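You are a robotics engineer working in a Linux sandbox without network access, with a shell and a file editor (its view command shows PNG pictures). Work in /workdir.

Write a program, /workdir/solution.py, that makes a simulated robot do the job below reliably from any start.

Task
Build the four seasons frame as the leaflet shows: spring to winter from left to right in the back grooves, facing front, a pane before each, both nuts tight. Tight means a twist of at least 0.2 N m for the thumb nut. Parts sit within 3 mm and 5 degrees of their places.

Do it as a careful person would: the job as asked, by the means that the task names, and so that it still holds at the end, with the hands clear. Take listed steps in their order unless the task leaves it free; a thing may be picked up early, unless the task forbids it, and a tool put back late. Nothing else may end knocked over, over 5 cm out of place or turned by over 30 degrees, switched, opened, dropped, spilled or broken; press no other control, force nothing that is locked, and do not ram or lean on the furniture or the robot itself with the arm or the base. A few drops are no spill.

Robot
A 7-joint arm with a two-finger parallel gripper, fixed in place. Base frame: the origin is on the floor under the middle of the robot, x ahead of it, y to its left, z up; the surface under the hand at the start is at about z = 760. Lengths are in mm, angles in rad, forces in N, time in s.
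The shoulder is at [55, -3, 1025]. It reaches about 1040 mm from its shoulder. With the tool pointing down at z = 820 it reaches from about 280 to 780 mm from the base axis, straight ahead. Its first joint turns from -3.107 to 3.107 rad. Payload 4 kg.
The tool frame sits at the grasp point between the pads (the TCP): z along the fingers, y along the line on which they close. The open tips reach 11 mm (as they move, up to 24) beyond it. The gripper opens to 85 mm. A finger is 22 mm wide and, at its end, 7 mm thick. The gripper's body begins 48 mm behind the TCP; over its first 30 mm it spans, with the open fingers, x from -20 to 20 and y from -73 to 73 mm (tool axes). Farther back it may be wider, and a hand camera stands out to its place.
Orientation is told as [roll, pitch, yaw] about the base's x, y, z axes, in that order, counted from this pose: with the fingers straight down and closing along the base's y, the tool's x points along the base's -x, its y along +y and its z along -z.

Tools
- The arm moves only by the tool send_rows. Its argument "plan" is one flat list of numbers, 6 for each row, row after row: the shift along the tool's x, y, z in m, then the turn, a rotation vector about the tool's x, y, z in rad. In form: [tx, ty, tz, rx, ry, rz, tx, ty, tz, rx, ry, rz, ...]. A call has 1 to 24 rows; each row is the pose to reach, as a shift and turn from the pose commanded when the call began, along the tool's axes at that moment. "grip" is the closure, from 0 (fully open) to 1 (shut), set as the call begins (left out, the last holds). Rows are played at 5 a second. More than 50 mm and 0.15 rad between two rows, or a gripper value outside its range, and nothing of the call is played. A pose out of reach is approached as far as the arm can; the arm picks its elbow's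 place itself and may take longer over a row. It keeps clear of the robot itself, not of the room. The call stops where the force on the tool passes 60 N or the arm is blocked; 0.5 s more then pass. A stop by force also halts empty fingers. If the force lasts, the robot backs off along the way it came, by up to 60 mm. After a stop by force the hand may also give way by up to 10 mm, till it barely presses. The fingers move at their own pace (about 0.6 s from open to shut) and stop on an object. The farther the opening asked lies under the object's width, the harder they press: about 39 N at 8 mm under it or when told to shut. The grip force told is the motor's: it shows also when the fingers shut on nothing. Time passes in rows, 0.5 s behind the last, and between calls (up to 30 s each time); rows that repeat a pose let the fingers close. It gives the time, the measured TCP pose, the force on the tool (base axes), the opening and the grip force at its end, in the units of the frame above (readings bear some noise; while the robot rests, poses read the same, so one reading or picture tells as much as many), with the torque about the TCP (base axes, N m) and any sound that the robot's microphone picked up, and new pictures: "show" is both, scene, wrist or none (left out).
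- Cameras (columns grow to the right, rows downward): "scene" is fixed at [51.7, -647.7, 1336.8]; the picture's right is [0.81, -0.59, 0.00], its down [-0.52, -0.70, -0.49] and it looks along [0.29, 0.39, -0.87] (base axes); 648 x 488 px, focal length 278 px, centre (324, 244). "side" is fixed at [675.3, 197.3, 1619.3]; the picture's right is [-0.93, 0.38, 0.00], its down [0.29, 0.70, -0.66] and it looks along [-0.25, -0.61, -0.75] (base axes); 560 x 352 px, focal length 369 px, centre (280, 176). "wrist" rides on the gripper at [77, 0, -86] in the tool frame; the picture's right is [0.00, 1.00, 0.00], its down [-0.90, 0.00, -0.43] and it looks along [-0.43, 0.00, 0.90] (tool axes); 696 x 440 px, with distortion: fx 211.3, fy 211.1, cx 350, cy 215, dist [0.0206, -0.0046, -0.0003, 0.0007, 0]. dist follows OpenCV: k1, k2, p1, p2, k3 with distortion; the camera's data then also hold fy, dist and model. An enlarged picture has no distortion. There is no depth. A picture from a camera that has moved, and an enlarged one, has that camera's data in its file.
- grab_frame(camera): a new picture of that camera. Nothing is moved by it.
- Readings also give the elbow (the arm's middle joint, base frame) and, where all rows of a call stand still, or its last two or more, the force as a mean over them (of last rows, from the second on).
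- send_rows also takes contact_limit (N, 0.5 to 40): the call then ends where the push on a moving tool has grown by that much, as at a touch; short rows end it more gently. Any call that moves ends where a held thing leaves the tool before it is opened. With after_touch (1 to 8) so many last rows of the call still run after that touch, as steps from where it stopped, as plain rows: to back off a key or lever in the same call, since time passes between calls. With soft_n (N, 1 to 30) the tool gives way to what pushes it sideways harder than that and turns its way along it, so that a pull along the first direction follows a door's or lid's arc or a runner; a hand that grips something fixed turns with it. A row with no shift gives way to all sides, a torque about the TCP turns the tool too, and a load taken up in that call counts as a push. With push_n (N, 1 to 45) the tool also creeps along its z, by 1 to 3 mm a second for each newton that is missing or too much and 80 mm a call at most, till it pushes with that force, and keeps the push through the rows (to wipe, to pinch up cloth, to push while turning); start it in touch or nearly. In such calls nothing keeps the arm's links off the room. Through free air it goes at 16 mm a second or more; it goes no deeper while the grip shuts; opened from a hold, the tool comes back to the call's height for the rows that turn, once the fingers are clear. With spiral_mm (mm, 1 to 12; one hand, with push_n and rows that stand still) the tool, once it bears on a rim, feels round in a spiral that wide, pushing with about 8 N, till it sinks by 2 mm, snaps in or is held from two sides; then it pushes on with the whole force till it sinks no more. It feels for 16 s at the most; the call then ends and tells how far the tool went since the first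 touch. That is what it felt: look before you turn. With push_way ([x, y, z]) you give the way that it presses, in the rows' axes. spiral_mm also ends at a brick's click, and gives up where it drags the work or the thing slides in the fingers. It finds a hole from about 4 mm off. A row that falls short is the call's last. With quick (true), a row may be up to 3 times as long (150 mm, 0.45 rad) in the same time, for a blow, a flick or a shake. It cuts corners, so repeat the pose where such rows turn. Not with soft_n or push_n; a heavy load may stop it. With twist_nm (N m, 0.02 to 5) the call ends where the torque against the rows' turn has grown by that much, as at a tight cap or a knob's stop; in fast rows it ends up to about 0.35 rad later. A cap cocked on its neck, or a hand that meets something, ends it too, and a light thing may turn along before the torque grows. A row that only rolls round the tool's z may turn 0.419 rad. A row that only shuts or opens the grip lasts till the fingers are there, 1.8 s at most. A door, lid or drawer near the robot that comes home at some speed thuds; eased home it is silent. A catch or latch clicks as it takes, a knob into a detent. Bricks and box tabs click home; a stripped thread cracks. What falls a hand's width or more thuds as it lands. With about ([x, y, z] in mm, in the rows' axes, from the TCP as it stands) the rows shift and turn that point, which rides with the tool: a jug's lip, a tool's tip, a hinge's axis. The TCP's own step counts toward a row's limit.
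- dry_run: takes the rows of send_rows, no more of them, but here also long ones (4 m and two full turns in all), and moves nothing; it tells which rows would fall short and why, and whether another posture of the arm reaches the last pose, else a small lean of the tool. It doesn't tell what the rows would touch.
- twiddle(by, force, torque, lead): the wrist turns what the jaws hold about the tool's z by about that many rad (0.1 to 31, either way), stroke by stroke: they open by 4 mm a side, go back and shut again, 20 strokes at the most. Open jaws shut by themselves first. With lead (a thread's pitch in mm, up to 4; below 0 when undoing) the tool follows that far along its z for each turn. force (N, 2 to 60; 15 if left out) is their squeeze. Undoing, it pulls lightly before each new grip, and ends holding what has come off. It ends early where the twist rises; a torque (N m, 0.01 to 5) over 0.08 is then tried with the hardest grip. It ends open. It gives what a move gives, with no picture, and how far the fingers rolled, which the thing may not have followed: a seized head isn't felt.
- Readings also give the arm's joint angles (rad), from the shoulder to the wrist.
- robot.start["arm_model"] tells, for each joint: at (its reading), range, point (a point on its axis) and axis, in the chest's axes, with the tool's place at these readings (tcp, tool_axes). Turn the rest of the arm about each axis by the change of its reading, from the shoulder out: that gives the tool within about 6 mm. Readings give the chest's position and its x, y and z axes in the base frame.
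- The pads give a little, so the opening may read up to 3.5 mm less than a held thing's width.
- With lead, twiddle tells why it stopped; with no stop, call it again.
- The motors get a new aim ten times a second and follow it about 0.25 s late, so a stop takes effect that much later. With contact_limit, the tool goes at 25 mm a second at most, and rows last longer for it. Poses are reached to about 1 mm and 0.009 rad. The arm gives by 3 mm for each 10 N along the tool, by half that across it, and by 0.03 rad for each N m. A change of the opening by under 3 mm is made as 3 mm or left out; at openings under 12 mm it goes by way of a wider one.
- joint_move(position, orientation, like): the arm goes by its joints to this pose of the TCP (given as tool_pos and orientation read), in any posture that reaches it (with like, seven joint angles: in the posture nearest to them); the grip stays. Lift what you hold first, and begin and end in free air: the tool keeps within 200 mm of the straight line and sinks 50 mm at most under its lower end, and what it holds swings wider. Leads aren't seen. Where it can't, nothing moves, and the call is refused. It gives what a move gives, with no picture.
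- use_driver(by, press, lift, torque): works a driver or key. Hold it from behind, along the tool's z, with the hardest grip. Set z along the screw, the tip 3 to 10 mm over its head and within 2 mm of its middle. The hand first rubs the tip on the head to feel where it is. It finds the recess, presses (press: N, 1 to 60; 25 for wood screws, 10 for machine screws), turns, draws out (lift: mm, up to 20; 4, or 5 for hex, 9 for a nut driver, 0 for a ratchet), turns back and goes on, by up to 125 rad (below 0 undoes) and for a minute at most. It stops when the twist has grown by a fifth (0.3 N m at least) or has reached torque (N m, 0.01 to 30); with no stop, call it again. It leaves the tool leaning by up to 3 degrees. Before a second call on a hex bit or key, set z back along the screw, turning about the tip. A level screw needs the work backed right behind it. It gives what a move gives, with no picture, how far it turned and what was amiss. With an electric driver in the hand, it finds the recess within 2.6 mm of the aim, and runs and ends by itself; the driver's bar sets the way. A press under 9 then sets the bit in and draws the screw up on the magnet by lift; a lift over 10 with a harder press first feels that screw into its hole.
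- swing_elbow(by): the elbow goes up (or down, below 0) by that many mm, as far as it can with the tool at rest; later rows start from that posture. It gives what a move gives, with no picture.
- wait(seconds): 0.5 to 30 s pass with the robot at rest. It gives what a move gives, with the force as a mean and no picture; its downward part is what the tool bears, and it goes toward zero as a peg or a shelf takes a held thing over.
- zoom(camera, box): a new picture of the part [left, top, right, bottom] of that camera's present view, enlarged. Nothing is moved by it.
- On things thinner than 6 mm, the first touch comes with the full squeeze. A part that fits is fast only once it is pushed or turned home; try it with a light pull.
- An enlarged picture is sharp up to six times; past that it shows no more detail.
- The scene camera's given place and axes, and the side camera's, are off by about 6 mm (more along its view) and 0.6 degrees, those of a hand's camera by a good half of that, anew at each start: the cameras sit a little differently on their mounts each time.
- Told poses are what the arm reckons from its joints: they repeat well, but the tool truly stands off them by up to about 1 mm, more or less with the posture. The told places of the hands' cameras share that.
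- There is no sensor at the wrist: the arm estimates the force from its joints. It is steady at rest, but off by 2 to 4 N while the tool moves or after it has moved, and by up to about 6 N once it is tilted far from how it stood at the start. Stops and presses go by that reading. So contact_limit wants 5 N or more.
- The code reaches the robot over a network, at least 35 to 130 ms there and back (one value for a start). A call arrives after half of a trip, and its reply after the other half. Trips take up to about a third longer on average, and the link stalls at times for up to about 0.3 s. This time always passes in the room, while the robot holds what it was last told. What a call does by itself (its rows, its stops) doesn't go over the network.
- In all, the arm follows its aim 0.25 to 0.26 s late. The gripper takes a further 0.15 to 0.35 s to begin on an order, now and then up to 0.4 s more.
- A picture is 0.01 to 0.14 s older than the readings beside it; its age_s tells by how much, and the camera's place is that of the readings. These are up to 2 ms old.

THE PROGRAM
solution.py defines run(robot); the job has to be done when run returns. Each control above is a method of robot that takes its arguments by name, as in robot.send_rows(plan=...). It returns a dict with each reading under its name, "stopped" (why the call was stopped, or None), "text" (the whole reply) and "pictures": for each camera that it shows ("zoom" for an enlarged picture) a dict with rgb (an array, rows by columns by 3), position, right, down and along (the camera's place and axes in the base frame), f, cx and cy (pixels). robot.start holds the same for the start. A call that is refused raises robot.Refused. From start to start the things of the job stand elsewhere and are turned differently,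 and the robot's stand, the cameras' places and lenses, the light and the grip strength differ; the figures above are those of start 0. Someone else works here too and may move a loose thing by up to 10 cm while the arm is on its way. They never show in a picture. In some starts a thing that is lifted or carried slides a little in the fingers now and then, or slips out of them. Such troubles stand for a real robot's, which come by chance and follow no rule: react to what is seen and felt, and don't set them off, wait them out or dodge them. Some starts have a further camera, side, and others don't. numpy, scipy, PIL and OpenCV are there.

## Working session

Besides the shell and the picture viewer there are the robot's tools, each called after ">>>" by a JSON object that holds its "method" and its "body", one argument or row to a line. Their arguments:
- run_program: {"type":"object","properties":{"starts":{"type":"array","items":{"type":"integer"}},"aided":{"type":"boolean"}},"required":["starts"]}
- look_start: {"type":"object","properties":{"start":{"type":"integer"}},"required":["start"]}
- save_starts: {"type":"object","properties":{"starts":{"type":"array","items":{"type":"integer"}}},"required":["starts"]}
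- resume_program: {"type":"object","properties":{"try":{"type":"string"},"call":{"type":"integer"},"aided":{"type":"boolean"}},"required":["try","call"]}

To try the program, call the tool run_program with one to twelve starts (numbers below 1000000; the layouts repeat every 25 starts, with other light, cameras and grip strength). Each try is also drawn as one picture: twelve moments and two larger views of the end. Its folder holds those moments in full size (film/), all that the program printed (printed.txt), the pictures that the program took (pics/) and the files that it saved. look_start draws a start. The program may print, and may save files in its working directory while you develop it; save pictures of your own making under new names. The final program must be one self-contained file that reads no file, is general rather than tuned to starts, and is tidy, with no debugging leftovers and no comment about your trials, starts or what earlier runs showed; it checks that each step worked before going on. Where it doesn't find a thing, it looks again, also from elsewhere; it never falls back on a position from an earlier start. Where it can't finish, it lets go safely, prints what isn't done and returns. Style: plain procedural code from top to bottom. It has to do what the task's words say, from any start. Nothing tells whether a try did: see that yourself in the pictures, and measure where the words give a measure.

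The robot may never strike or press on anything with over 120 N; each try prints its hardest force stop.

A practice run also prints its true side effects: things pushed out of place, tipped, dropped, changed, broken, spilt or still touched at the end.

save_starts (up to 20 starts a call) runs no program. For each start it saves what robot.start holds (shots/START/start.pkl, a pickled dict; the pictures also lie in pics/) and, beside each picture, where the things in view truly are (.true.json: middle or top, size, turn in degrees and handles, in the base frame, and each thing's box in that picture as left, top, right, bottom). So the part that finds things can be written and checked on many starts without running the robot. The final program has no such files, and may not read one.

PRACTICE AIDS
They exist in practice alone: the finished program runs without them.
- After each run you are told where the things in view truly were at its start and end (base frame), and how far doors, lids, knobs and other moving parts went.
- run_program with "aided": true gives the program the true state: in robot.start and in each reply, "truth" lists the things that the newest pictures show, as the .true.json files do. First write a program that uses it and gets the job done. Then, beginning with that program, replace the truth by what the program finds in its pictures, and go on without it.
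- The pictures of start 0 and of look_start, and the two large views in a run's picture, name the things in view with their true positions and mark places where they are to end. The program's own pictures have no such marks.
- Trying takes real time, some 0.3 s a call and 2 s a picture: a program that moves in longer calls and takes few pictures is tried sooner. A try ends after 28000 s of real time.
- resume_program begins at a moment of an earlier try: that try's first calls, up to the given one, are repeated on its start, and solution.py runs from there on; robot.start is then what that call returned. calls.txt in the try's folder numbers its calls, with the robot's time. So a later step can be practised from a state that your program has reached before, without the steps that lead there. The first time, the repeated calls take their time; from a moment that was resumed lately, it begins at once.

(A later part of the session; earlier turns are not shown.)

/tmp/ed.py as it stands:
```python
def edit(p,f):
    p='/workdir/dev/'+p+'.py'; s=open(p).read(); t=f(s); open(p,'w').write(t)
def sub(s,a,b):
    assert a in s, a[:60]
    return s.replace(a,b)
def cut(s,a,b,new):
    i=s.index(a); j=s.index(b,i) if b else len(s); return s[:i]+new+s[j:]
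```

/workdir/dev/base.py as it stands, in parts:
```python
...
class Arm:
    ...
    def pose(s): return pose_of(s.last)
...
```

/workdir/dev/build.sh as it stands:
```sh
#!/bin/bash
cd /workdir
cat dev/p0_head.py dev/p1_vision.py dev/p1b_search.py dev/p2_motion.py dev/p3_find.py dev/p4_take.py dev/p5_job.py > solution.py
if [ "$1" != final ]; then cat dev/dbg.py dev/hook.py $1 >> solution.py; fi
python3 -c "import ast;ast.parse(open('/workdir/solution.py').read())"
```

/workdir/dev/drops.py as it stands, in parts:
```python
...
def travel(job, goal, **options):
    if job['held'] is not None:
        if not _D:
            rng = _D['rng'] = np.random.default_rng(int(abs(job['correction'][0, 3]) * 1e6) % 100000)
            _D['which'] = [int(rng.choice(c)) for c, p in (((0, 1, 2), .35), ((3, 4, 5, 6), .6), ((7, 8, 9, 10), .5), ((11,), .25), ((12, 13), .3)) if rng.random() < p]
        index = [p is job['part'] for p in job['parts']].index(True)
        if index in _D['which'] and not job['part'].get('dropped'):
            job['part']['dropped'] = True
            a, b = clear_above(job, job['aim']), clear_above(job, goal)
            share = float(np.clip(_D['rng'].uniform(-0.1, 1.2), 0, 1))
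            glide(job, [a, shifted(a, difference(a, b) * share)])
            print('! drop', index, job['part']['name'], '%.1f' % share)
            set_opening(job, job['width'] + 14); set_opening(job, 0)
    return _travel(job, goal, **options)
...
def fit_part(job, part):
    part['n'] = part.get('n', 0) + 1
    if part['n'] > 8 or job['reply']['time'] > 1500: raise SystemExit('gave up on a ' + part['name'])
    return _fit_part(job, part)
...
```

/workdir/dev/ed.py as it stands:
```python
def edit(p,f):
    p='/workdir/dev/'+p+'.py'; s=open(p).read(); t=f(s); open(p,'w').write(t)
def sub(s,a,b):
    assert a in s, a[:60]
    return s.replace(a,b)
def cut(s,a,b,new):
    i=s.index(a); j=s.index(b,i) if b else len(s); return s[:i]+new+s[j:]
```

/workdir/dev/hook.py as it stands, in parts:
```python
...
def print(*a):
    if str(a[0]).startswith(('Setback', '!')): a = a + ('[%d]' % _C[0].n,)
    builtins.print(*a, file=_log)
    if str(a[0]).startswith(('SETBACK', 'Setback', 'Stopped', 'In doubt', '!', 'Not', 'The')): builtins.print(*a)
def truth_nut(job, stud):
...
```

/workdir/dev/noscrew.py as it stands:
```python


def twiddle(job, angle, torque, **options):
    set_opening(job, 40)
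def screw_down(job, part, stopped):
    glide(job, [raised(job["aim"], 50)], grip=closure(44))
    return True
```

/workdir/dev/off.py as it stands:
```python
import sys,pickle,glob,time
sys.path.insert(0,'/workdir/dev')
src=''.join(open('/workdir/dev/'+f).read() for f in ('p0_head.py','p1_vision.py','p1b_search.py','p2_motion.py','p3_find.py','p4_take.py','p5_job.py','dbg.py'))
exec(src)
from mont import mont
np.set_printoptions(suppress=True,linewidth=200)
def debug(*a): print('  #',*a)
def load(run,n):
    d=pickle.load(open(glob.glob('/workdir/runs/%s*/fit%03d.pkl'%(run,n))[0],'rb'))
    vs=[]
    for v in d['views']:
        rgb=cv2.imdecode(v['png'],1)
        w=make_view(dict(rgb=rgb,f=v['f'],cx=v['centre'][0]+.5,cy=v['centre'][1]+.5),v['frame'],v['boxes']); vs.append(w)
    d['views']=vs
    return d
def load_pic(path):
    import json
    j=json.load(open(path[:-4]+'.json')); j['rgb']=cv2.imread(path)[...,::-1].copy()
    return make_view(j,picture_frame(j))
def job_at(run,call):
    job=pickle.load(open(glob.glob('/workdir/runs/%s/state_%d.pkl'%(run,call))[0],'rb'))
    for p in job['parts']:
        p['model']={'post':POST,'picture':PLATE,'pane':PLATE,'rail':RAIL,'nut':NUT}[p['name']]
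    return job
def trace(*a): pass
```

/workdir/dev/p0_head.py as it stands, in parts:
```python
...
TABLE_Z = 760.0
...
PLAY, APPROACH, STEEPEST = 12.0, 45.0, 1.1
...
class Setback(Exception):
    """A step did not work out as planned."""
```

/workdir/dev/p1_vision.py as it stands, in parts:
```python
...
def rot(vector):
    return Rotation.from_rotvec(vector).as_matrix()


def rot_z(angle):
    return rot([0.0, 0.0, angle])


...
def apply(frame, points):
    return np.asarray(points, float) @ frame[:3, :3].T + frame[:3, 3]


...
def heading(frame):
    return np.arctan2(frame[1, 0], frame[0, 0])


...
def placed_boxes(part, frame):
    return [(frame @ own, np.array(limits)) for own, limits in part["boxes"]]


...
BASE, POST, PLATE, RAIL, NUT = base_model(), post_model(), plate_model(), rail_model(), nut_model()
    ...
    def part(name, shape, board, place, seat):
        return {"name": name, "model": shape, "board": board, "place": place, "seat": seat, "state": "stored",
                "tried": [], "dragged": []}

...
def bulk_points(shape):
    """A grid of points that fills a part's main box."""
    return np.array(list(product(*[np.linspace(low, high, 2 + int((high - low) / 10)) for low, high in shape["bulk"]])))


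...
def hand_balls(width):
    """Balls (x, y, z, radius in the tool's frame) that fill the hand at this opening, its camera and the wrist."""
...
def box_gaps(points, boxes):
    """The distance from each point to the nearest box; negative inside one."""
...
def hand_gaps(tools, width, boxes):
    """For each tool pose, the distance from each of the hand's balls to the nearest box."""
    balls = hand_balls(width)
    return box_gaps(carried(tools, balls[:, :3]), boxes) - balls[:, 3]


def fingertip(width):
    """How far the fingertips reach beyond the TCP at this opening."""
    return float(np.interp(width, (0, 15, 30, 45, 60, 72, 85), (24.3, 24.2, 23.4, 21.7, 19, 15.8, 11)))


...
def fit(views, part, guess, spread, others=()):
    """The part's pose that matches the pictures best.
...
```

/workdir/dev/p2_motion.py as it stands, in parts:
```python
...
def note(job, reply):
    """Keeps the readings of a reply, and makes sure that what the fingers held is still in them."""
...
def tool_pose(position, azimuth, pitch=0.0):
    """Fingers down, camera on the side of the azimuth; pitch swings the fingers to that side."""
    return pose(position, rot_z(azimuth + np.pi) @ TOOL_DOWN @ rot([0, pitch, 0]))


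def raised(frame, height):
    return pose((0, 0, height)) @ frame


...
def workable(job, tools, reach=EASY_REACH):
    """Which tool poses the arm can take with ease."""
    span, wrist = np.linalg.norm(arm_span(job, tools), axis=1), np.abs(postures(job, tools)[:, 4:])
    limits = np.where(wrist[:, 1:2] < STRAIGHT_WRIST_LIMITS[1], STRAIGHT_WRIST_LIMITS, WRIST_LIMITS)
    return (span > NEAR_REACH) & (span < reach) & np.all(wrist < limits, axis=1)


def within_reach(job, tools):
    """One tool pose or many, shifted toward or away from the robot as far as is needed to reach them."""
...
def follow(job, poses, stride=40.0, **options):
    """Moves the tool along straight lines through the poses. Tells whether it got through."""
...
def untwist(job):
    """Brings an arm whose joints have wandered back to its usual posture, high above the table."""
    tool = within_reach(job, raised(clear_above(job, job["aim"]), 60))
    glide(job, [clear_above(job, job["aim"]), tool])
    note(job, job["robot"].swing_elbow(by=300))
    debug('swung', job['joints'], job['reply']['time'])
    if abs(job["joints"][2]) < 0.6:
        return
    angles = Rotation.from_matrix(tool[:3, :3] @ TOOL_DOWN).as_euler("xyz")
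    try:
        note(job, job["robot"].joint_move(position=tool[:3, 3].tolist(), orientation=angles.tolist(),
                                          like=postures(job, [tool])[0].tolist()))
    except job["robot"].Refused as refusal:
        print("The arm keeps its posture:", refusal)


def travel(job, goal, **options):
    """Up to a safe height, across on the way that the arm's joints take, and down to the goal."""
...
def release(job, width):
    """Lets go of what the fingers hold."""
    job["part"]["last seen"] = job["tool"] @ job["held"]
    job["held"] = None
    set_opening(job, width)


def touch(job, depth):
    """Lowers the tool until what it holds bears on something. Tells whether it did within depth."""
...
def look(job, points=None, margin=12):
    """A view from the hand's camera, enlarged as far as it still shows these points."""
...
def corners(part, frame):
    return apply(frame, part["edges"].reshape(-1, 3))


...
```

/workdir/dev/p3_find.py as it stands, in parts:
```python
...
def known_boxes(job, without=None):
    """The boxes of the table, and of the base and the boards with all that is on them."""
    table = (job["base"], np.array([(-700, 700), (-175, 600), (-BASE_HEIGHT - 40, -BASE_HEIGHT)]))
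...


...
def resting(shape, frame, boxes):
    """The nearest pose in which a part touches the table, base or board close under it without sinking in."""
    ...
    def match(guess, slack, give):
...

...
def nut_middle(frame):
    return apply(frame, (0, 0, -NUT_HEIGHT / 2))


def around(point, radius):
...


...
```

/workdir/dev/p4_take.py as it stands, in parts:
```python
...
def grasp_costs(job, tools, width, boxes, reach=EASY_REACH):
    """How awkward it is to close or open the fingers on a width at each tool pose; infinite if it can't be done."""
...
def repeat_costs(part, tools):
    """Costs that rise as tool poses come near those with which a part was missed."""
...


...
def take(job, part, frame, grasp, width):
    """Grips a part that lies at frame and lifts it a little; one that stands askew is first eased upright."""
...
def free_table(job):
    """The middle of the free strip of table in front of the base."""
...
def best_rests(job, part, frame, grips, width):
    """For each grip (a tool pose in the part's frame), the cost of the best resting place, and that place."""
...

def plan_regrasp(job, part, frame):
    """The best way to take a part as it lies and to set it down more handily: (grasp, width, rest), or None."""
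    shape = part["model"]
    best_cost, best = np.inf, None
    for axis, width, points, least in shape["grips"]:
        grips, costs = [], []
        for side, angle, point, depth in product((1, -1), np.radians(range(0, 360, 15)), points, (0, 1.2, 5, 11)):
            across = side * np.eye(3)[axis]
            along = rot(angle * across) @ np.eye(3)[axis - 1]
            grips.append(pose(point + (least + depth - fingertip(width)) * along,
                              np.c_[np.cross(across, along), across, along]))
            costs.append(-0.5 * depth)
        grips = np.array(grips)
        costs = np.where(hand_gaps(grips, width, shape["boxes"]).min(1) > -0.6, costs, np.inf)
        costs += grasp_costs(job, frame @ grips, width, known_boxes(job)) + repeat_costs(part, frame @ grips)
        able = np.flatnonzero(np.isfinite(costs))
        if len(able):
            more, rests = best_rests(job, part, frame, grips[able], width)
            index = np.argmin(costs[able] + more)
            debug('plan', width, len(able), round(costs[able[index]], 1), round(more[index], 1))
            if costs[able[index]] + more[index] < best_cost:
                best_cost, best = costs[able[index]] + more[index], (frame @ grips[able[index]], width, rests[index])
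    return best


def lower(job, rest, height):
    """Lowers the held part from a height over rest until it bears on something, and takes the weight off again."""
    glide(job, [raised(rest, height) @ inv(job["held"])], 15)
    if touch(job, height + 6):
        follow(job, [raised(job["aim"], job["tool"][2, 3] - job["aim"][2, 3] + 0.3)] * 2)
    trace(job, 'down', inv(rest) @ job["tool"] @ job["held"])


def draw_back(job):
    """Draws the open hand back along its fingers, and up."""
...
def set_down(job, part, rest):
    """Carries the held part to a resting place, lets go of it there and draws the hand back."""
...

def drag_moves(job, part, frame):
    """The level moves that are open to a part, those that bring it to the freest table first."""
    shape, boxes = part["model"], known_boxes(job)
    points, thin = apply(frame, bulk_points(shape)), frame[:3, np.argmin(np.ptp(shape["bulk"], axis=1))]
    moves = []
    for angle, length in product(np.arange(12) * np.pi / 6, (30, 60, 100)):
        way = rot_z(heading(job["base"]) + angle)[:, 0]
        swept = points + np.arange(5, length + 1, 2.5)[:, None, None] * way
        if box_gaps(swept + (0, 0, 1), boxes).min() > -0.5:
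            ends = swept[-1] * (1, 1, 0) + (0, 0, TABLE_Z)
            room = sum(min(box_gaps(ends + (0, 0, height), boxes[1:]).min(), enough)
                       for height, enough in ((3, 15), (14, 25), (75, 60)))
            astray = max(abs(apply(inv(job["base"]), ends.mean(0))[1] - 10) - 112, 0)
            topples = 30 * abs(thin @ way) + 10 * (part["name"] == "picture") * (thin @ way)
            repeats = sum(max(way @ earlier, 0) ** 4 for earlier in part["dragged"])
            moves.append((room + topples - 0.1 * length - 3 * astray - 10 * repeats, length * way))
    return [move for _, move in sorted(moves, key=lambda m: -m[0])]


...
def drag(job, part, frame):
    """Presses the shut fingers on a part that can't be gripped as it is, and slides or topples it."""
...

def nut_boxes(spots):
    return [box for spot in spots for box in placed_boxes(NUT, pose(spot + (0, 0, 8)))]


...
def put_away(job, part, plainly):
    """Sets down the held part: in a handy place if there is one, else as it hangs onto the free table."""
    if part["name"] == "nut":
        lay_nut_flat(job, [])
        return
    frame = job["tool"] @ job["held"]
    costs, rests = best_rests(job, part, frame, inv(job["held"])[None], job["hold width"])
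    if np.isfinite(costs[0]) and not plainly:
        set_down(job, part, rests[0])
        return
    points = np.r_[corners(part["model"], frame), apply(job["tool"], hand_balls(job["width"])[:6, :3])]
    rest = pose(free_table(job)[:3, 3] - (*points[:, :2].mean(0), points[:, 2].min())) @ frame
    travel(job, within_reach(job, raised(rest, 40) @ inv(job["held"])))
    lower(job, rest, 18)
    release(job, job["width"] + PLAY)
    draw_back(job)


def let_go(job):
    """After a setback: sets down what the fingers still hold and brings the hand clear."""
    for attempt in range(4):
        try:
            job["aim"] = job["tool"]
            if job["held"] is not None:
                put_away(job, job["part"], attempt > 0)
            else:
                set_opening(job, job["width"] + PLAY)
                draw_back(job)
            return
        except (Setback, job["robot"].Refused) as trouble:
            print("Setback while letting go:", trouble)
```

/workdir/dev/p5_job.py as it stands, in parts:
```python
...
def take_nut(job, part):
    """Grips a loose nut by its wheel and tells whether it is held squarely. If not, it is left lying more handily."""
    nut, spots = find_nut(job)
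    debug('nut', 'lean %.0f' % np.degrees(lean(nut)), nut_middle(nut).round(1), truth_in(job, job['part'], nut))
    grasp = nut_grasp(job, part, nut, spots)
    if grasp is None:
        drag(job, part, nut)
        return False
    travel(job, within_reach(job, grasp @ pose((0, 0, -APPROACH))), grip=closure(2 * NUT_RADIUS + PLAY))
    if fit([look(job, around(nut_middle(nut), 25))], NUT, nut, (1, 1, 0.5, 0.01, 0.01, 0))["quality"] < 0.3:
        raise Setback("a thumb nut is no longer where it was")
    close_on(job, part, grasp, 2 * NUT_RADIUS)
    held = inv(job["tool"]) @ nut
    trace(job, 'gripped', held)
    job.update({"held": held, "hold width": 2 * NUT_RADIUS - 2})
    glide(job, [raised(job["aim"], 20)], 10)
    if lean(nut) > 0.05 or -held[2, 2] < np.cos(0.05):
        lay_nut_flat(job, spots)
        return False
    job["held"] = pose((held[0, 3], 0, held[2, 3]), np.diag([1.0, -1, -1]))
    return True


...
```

```bash
cd /workdir && cat > /tmp/e.py <<'E'
exec(open('/workdir/dev/ed.py').read())
def f(s):
    s=sub(s,'''    if fit([look(job, around(nut_middle(nut), 25))], NUT, nut, (1, 1, 0.5, 0.01, 0.01, 0))["quality"] < 0.3:
''','''    found = fit([look(job, around(nut_middle(nut), 25))], NUT, nut, (1, 1, 0.5, 0.01, 0.01, 0), known_boxes(job))
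    if found["count"] > 20 and found["quality"] < 0.3:
        part["tried"].append(grasp)
''')
    s=sub(s,"        drag(job, part, nut)","        shove(job, part, nut)")
    return s
edit('p5_job',f)
def f(s):
    s=cut(s,'    note(job, job["robot"].swing_elbow','    angles = Rotation','')
    return s
edit('p2_motion',f)
edit('p1_vision',lambda s: sub(s,'"dragged"','"shoved"'))
def f(s):
    s=cut(s,'def plan_regrasp(','def lower(','''def possible_grips(job, part, frame, kind):
    """The grips of one kind (tool poses in the part's frame) that the hand can take with the part at frame, and their costs."""
    axis, width, points, least = kind
    grips, costs = [], []
    for side, angle, point, depth in product((1, -1), np.radians(range(0, 360, 15)), points, (0, 1.2, 5, 11)):
        across = side * np.eye(3)[axis]
        along = rot(angle * across) @ np.eye(3)[axis - 1]
        grips.append(pose(point + (least + depth - fingertip(width)) * along, np.c_[np.cross(across, along), across, along]))
        costs.append(-0.5 * depth)
    grips = np.array(grips)
    costs = np.where(hand_gaps(grips, width, part["model"]["boxes"]).min(1) > -0.6, costs, np.inf)
    costs += grasp_costs(job, frame @ grips, width, known_boxes(job)) + repeat_costs(part, frame @ grips)
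    return grips[np.isfinite(costs)], costs[np.isfinite(costs)]


def plan_regrasp(job, part, frame):
    """The best way to take a part as it lies and to set it down more handily: (grasp, width, rest), or None."""
    best_cost, best = np.inf, None
    for kind in part["model"]["grips"]:
        grips, costs = possible_grips(job, part, frame, kind)
        if len(grips):
            more, rests = best_rests(job, part, frame, grips, kind[1])
            index = np.argmin(costs + more)
            debug('plan', kind[1], len(grips), round(costs[index], 1), round(more[index], 1))
            if costs[index] + more[index] < best_cost:
                best_cost, best = costs[index] + more[index], (frame @ grips[index], kind[1], rests[index])
    return best


def plan_pinch(job, part, frame):
    """A less firm way to take a part, for moving it to the free table: (grasp, width), or None.

    The fingers may take it by its very end, and they close level even if it lies aslant between them.
    """
    shape = part["model"]
    middle, length = shape["bulk"].mean(1), np.argmax(np.ptp(shape["bulk"], axis=1))
    for axis, width, points, least in shape["grips"]:
        across, rise = frame[:3, axis], frame[2, axis]
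        if abs(rise) < 0.42:
            turn = rot(np.cross(across, across * (1, 1, 0)) / np.sqrt(1 - rise ** 2))
            level = pose(apply(frame, middle) - (0, 0, abs(rise) * width / 2), turn @ frame[:3, :3]) @ pose(-middle)
            ends = [np.where(np.arange(3) == length, end, middle) for end in shape["bulk"][length] + (2, -2)]
            for places in (points, ends):
                grips, costs = possible_grips(job, part, level, (axis, width, places, least))
                if len(grips):
                    return level @ grips[np.argmin(costs)], width * (1 - 0.25 * rise ** 2)
    return None


''')
    s=cut(s,'def drag_moves(','def nut_boxes(','''def lay_down(job, part):
    """Lays the held part onto the free table just as it hangs."""
    frame = job["tool"] @ job["held"]
    points = np.r_[corners(part["model"], frame), apply(job["tool"], hand_balls(job["width"])[:6, :3])]
    rest = pose(free_table(job)[:3, 3] - (*points[:, :2].mean(0), points[:, 2].min())) @ frame
    travel(job, within_reach(job, raised(rest, 40) @ inv(job["held"])))
    lower(job, rest, 18)
    release(job, job["width"] + PLAY)
    draw_back(job)


def shove_moves(job, part, frame):
    """The level moves that are open to a part, those that bring it to the freest table first."""
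    points, boxes = apply(frame, bulk_points(part["model"])), known_boxes(job)
    moves = []
    for angle, length in product(np.arange(12) * np.pi / 6, (15, 30, 60, 90)):
        way = rot_z(heading(job["base"]) + angle)[:, 0]
        swept = points + np.arange(5, length + 1, 2.5)[:, None, None] * way
        if box_gaps(swept + (0, 0, 1.5), boxes).min() > -0.5:
            ends = swept[-1] * (1, 1, 0) + (0, 0, TABLE_Z)
            room = sum(np.minimum(box_gaps(ends + (0, 0, height), boxes[1:]), enough).min()
                       for height, enough in ((3, 15), (14, 25), (75, 60)))
            astray = max(abs(apply(inv(job["base"]), ends.mean(0))[1] - 10) - 112, 0)
            repeats = sum(max(way @ earlier, 0) ** 4 for earlier in part["shoved"])
            moves.append((room - 0.1 * length - 3 * astray - 10 * repeats, length * way))
    return [move for _, move in sorted(moves, key=lambda m: -m[0])]


def plan_shove(job, part, frame):
    """Where the shut fingers can go down beside a part, and the level move with which they can then shove it."""
    boxes, own = known_boxes(job), placed_boxes(part["model"], frame)
    points = apply(frame, bulk_points(part["model"]))
    hands, awkward = [], []
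    for turn, slant in product(np.radians(range(-150, 151, 15)), ((0, 0), (0, 0.25), (0, -0.25), (0, 0.5), (0.3, 0), (-0.3, 0))):
        hand = tool_pose((0, 0, 0), heading(job["base"]) + np.pi / 2 + turn) @ pose(axes=rot((*slant, 0)))
        tips = apply(hand, [(x, y, fingertip(0)) for x in (-11, 11) for y in (-7, 7)])
        hands.append(pose(-tips[tips[:, 2] < tips[:, 2].min() + 0.1].mean(0)) @ hand)
        awkward.append(0.1 * abs(turn) + 10 * np.linalg.norm(slant))
    for move in shove_moves(job, part, frame):
        way = move / np.linalg.norm(move)
        aside, best_cost, best = (points - points.mean(0)) @ np.cross((0, 0, 1), way), np.inf, None
        for lane, back, sink in product(range(-30, 31, 10), (10, 15, 22), (0, 4, 9)):
            inside = points[np.abs(aside - lane) < 6]
            if len(inside):
                spot = inside[np.argmin(inside @ (way + (0, 0, 0.5)))] - back * way
                tools = pose((*spot[:2], max(spot[2] - sink, points[:, 2].min()))) @ np.array(hands)
                able = np.flatnonzero(workable(job, tools) & workable(job, pose(move) @ tools))
                for shift, things in [((0, 0, z), own + boxes) for z in (1.6, 12, 40)] + [
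                        (share * (move + (back - 7) * way) + (0, 0, 1.6), boxes) for share in (1, 0.2, 0.4, 0.6, 0.8)]:
                    able = able[hand_gaps(pose(shift) @ tools[able], 0, things).min(1) > 1]
                for index in able:
                    cost = awkward[index] + 0.2 * abs(lane) - 0.2 * sink - 0.1 * back
                    if cost < best_cost:
                        best_cost, best = cost, (tools[index], move + (back - 7) * way)
        if best is not None:
            return best
    raise Setback("a %s lies where the hand can't get at it" % part["name"])


def shove(job, part, frame):
    """Shoves a part that can't be gripped as it lies toward a freer place."""
    tool, move = plan_shove(job, part, frame)
    debug('drag', (inv(job['base']) @ tool)[:3, 2:].T.round(1).tolist(), (job['base'][:3, :3].T @ move).round())
    part["shoved"].append(move / np.linalg.norm(move))
    part["tried"].clear()
    travel(job, raised(tool, 30), grip=1.0)
    follow(job, [raised(tool, 8)], 5, contact_limit=8)
    if touch(job, job["aim"][2, 3] - tool[2, 3] + 3):
        tool = raised(tool, job["tool"][2, 3] - tool[2, 3] + 0.7)
    trace(job, 'pressed', inv(tool) @ job["tool"])
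    follow(job, [tool, tool])
    follow(job, [pose(move) @ tool], 4, contact_limit=10)
    trace(job, 'dragged', inv(tool) @ job["tool"])
    follow(job, [pose(-4 * part["shoved"][-1] + (0, 0, 2)) @ job["aim"]])
    part["last seen"] = pose(move) @ frame


def make_handy(job, part, frame):
    """Brings a part that has fallen or is hard to reach a step nearer to its usual grip."""
    if len(part["tried"]) < 4:
        plan = plan_regrasp(job, part, frame)
        if plan is not None:
            grasp, width, rest = plan
            debug('regrasp', width, 'tool z', (inv(job['base']) @ grasp)[:3, 2].round(2), 'rest', (inv(job['base']) @ rest)[:3, 2:].T.round(1).tolist(), (inv(job['base']) @ rest @ inv(frame) @ grasp)[:3, 2].round(2))
            take(job, part, frame, grasp, width)
            set_down(job, part, rest)
            return
        plan = plan_pinch(job, part, frame)
        if plan is not None:
            debug('pinch', plan[1], (inv(job['base']) @ plan[0])[:3, 2:].T.round(1).tolist())
            take(job, part, frame, *plan)
            lay_down(job, part)
            return
    shove(job, part, frame)


''')
    s=cut(s,'''        set_down(job, part, rests[0])
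        return
''','def let_go(','''        set_down(job, part, rests[0])
    else:
        lay_down(job, part)


''')
    return s
edit('p4_take',f)
E
python3 /tmp/e.py; cat > dev/t13.py <<'E'
exec(open('/workdir/dev/off.py').read())
import re
def debug(*a): pass
def cases(run):
    L=open(run+'/log.txt').read().split('\n'); call=None; out=[]
    for i,l in enumerate(L):
        m=re.match(r'== checkpoint call (\d+)',l)
        if m: call=int(m[1])
        m=re.search(r'fit(\d+) sight_loose',l)
        if m: n=int(m[1])
        if '# drag' in l or "can't" in l: out.append((run.split('/')[-1],call,n))
    return out
seen=[]
for r in sorted(glob.glob('/workdir/runs/%s_start*'%sys.argv[1])):
    for run,call,n in cases(r):
        job=job_at(run,call); part=[p for p in job['parts'] if p['state']=='loose'][0]
        for p in job['parts']: p.update(tried=[],shoved=[])
        job['part']=part
        f=resting(part['model'],pickle.load(open(r+'/fit%03d.pkl'%n,'rb'))['frame'],known_boxes(job))
        mid=apply(inv(job['base'])@f,part['model']['bulk'].mean(1))
        if any(a==run and np.linalg.norm(b-mid)<8 for a,b in seen): continue
        seen.append((run,mid)); b=inv(job['base'])
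        t=time.time(); g=plan_regrasp(job,part,f); p=plan_pinch(job,part,f); t1=time.time()
        try: tool,move=plan_shove(job,part,f); sh=((b@tool)[:3,2].round(1),apply(b@tool,(0,0,24.3)).round(),(b[:3,:3]@move).round())
        except Setback: sh='STUCK'
        print(run,call,part['name'],mid.round(),f[2,:3].round(2),'grasp' if g else '-','pinch %.1f'%p[1] if p else '-',*sh,'%.0f+%.0fs'%(t1-t,time.time()-t1))
E
python3 dev/t13.py '02[126]'
```

```text
021_start109 117 picture [-195.  -85.    2.] [ 0.44 -0.9   0.  ] - - [ 0.  0. -1.] [-262.  -73.  -12.] [105.  -0.   0.] 0+2s
021_start109 761 picture [  1. -73. -18.] [ 0. -1.  0.] - - [ 0.  0. -1.] [ 63. -54. -20.] [-65. -37.   0.] 0+4s
021_start110 333 pane [-107.   53.   -6.] [0.33 0.94 0.09] - - [ 0.  0. -1.] [-158.   17.   -0.] [38. 65.  0.] 0+2s
021_start204 199 picture [-18.  76. -18.] [-0. -1.  0.] - pinch 56.0 [-0.3 -0.1 -1. ] [-71.  51. -18.] [17. 29.  0.] 0+2s
021_start218 562 picture [244.  17.   4.] [ 0.05 -0.99  0.1 ] grasp pinch 56.0 [ 0.  0. -1.] [272. -25.   4.] [-52.  91.   0.] 0+2s
021_start218 583 picture [176. -17.   2.] [-0.02 -1.   -0.  ] grasp pinch 56.0 [ 0.  0. -1.] [157.  29.  -0.] [ 38. -65.   0.] 0+2s
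021_start220 254 picture [-36.  14.  43.] [-0. -0.  1.] - pinch 3.0 S T U C K 0+21s
021_start220 323 picture [-231. -120.  -10.] [0. 1. 0.] - pinch 56.0 [ 0.  0. -1.] [-296. -120.  -12.] [105.  -0.   0.] 0+2s
021_start220 488 picture [-173.   -4.   -5.] [-0.49 -0.87  0.01] - - [ 0.  0. -1.] [-171.   62.  -10.] [  -0. -105.    0.] 0+1s
022_start105 450 pane [ 13. -81.  -8.] [ 0.25 -0.96  0.07] grasp pinch 55.1 [ 0.  0. -1.] [ 60. -57. -13.] [-39. -22.   0.] 0+2s
022_start109 317 picture [  51. -101.   23.] [0. 0. 1.] grasp pinch 56.0 [ 0.  0. -1.] [  28. -100.  -20.] [30. -0.  0.] 1+1s
022_start204 222 pane [-36.   0.  43.] [ 0.   -0.11  0.99] - pinch 3.0 S T U C K 0+0s
022_start204 268 pane [-18.  -2.  57.] [-0.99 -0.12 -0.  ] - - S T U C K 0+0s
022_start208 317 pane [  35. -103.   -9.] [ 0.34 -0.94 -0.01] - pinch 54.4 [ 0.  0. -1.] [ 107. -104.  -20.] [-45.   0.   0.] 0+2s
026_start110 234 picture [-224.  -17.   -1.] [0.34 0.94 0.01] - pinch 54.4 [ 0.  0. -1.] [-168.   16.  -12.] [-20. -11.   0.] 0+2s
026_start114 255 picture [ 6. 53. -7.] [ 0.42  0.91 -0.  ] - - [ 0.  0. -1.] [29.  4. -0.] [-0. 75.  0.] 0+2s
026_start204 231 pane [121. 138. -18.] [-0. -1.  0.] - - [ 0.1  0.2 -1. ] [157. 196. -17.] [-23. -39.   0.] 0+2s
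026_start208 389 pane [-90.  66. -18.] [ 0. -1.  0.] - - [ 0.  0. -1.] [-146.   53.  -20.] [85. 49.  0.] 0+4s
```

```bash
cd /workdir && python3 - <<'E'
s=open('dev/drops.py').read()
s=s.replace("_D['which'] = [int(rng.choice(c)) for c, p in (((0, 1, 2), .35), ((3, 4, 5, 6), .6), ((7, 8, 9, 10), .5), ((11,), .25), ((12, 13), .3)) if rng.random() < p]","_D['which'] = [k for k, p in enumerate([.3] * 3 + [.6] * 8 + [.7, .6, .6]) if rng.random() < p]")
s=s.replace("part['n'] > 8 or job['reply']['time'] > 1500","part['n'] > 14 or job['reply']['time'] > 2000")
open('dev/drops.py','w').write(s)
s=open('dev/hook.py').read()
s=s.replace("""    if str(a[0]).startswith(('SETBACK', 'Setback', 'Stopped', 'In doubt', '!', 'Not', 'The')): builtins.print(*a)""","""    if str(a[0]).startswith(('SETBACK', 'Stopped', 'In doubt', 'The')): builtins.print(*a)""")
open('dev/hook.py','w').write(s)
E
cat dev/noscrew.py dev/drops.py > dev/x_nd.py && dev/build.sh dev/x_nd.py; cat dev/scan.py | head -30
```

```text
import sys,glob,re,os
import numpy as np
for d in sorted(glob.glob('/workdir/runs/%s_*'%sys.argv[1])):
    f=d+'/log.txt' if os.path.exists(d+'/log.txt') else d+'/printed.txt'
    L=open(f).read().split('\n')
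    q={}
    for l in L:
        m=re.match(r'\s+fit\d+ (\w+) q=([\d.]+) n=(\d+)',l)
        if m and m[1] not in('find_assembly',): q.setdefault(m[1],[]).append(float(m[2]))
    touch=[float(l.split()[2]) for l in L if l.startswith('  # touch')]
    print('==',os.path.basename(d),[l for l in L if 'checkpoint' in l][-1:] , 'DONE' if 'ALL DONE' in L else '')
    print('   minq',{k:min(v) for k,v in q.items()})
    print('   touch',touch,'aligned',sum('aligned' in l for l in L))
    for l in L:
        if re.search(r'SETBACK|Traceback|Error|out of reach|blocked|left|sound|thud|^ *!',l) or ('stopped' in l and 'as much as was asked' not in l and 'twist' not in l): print('  ',l[:200])
```

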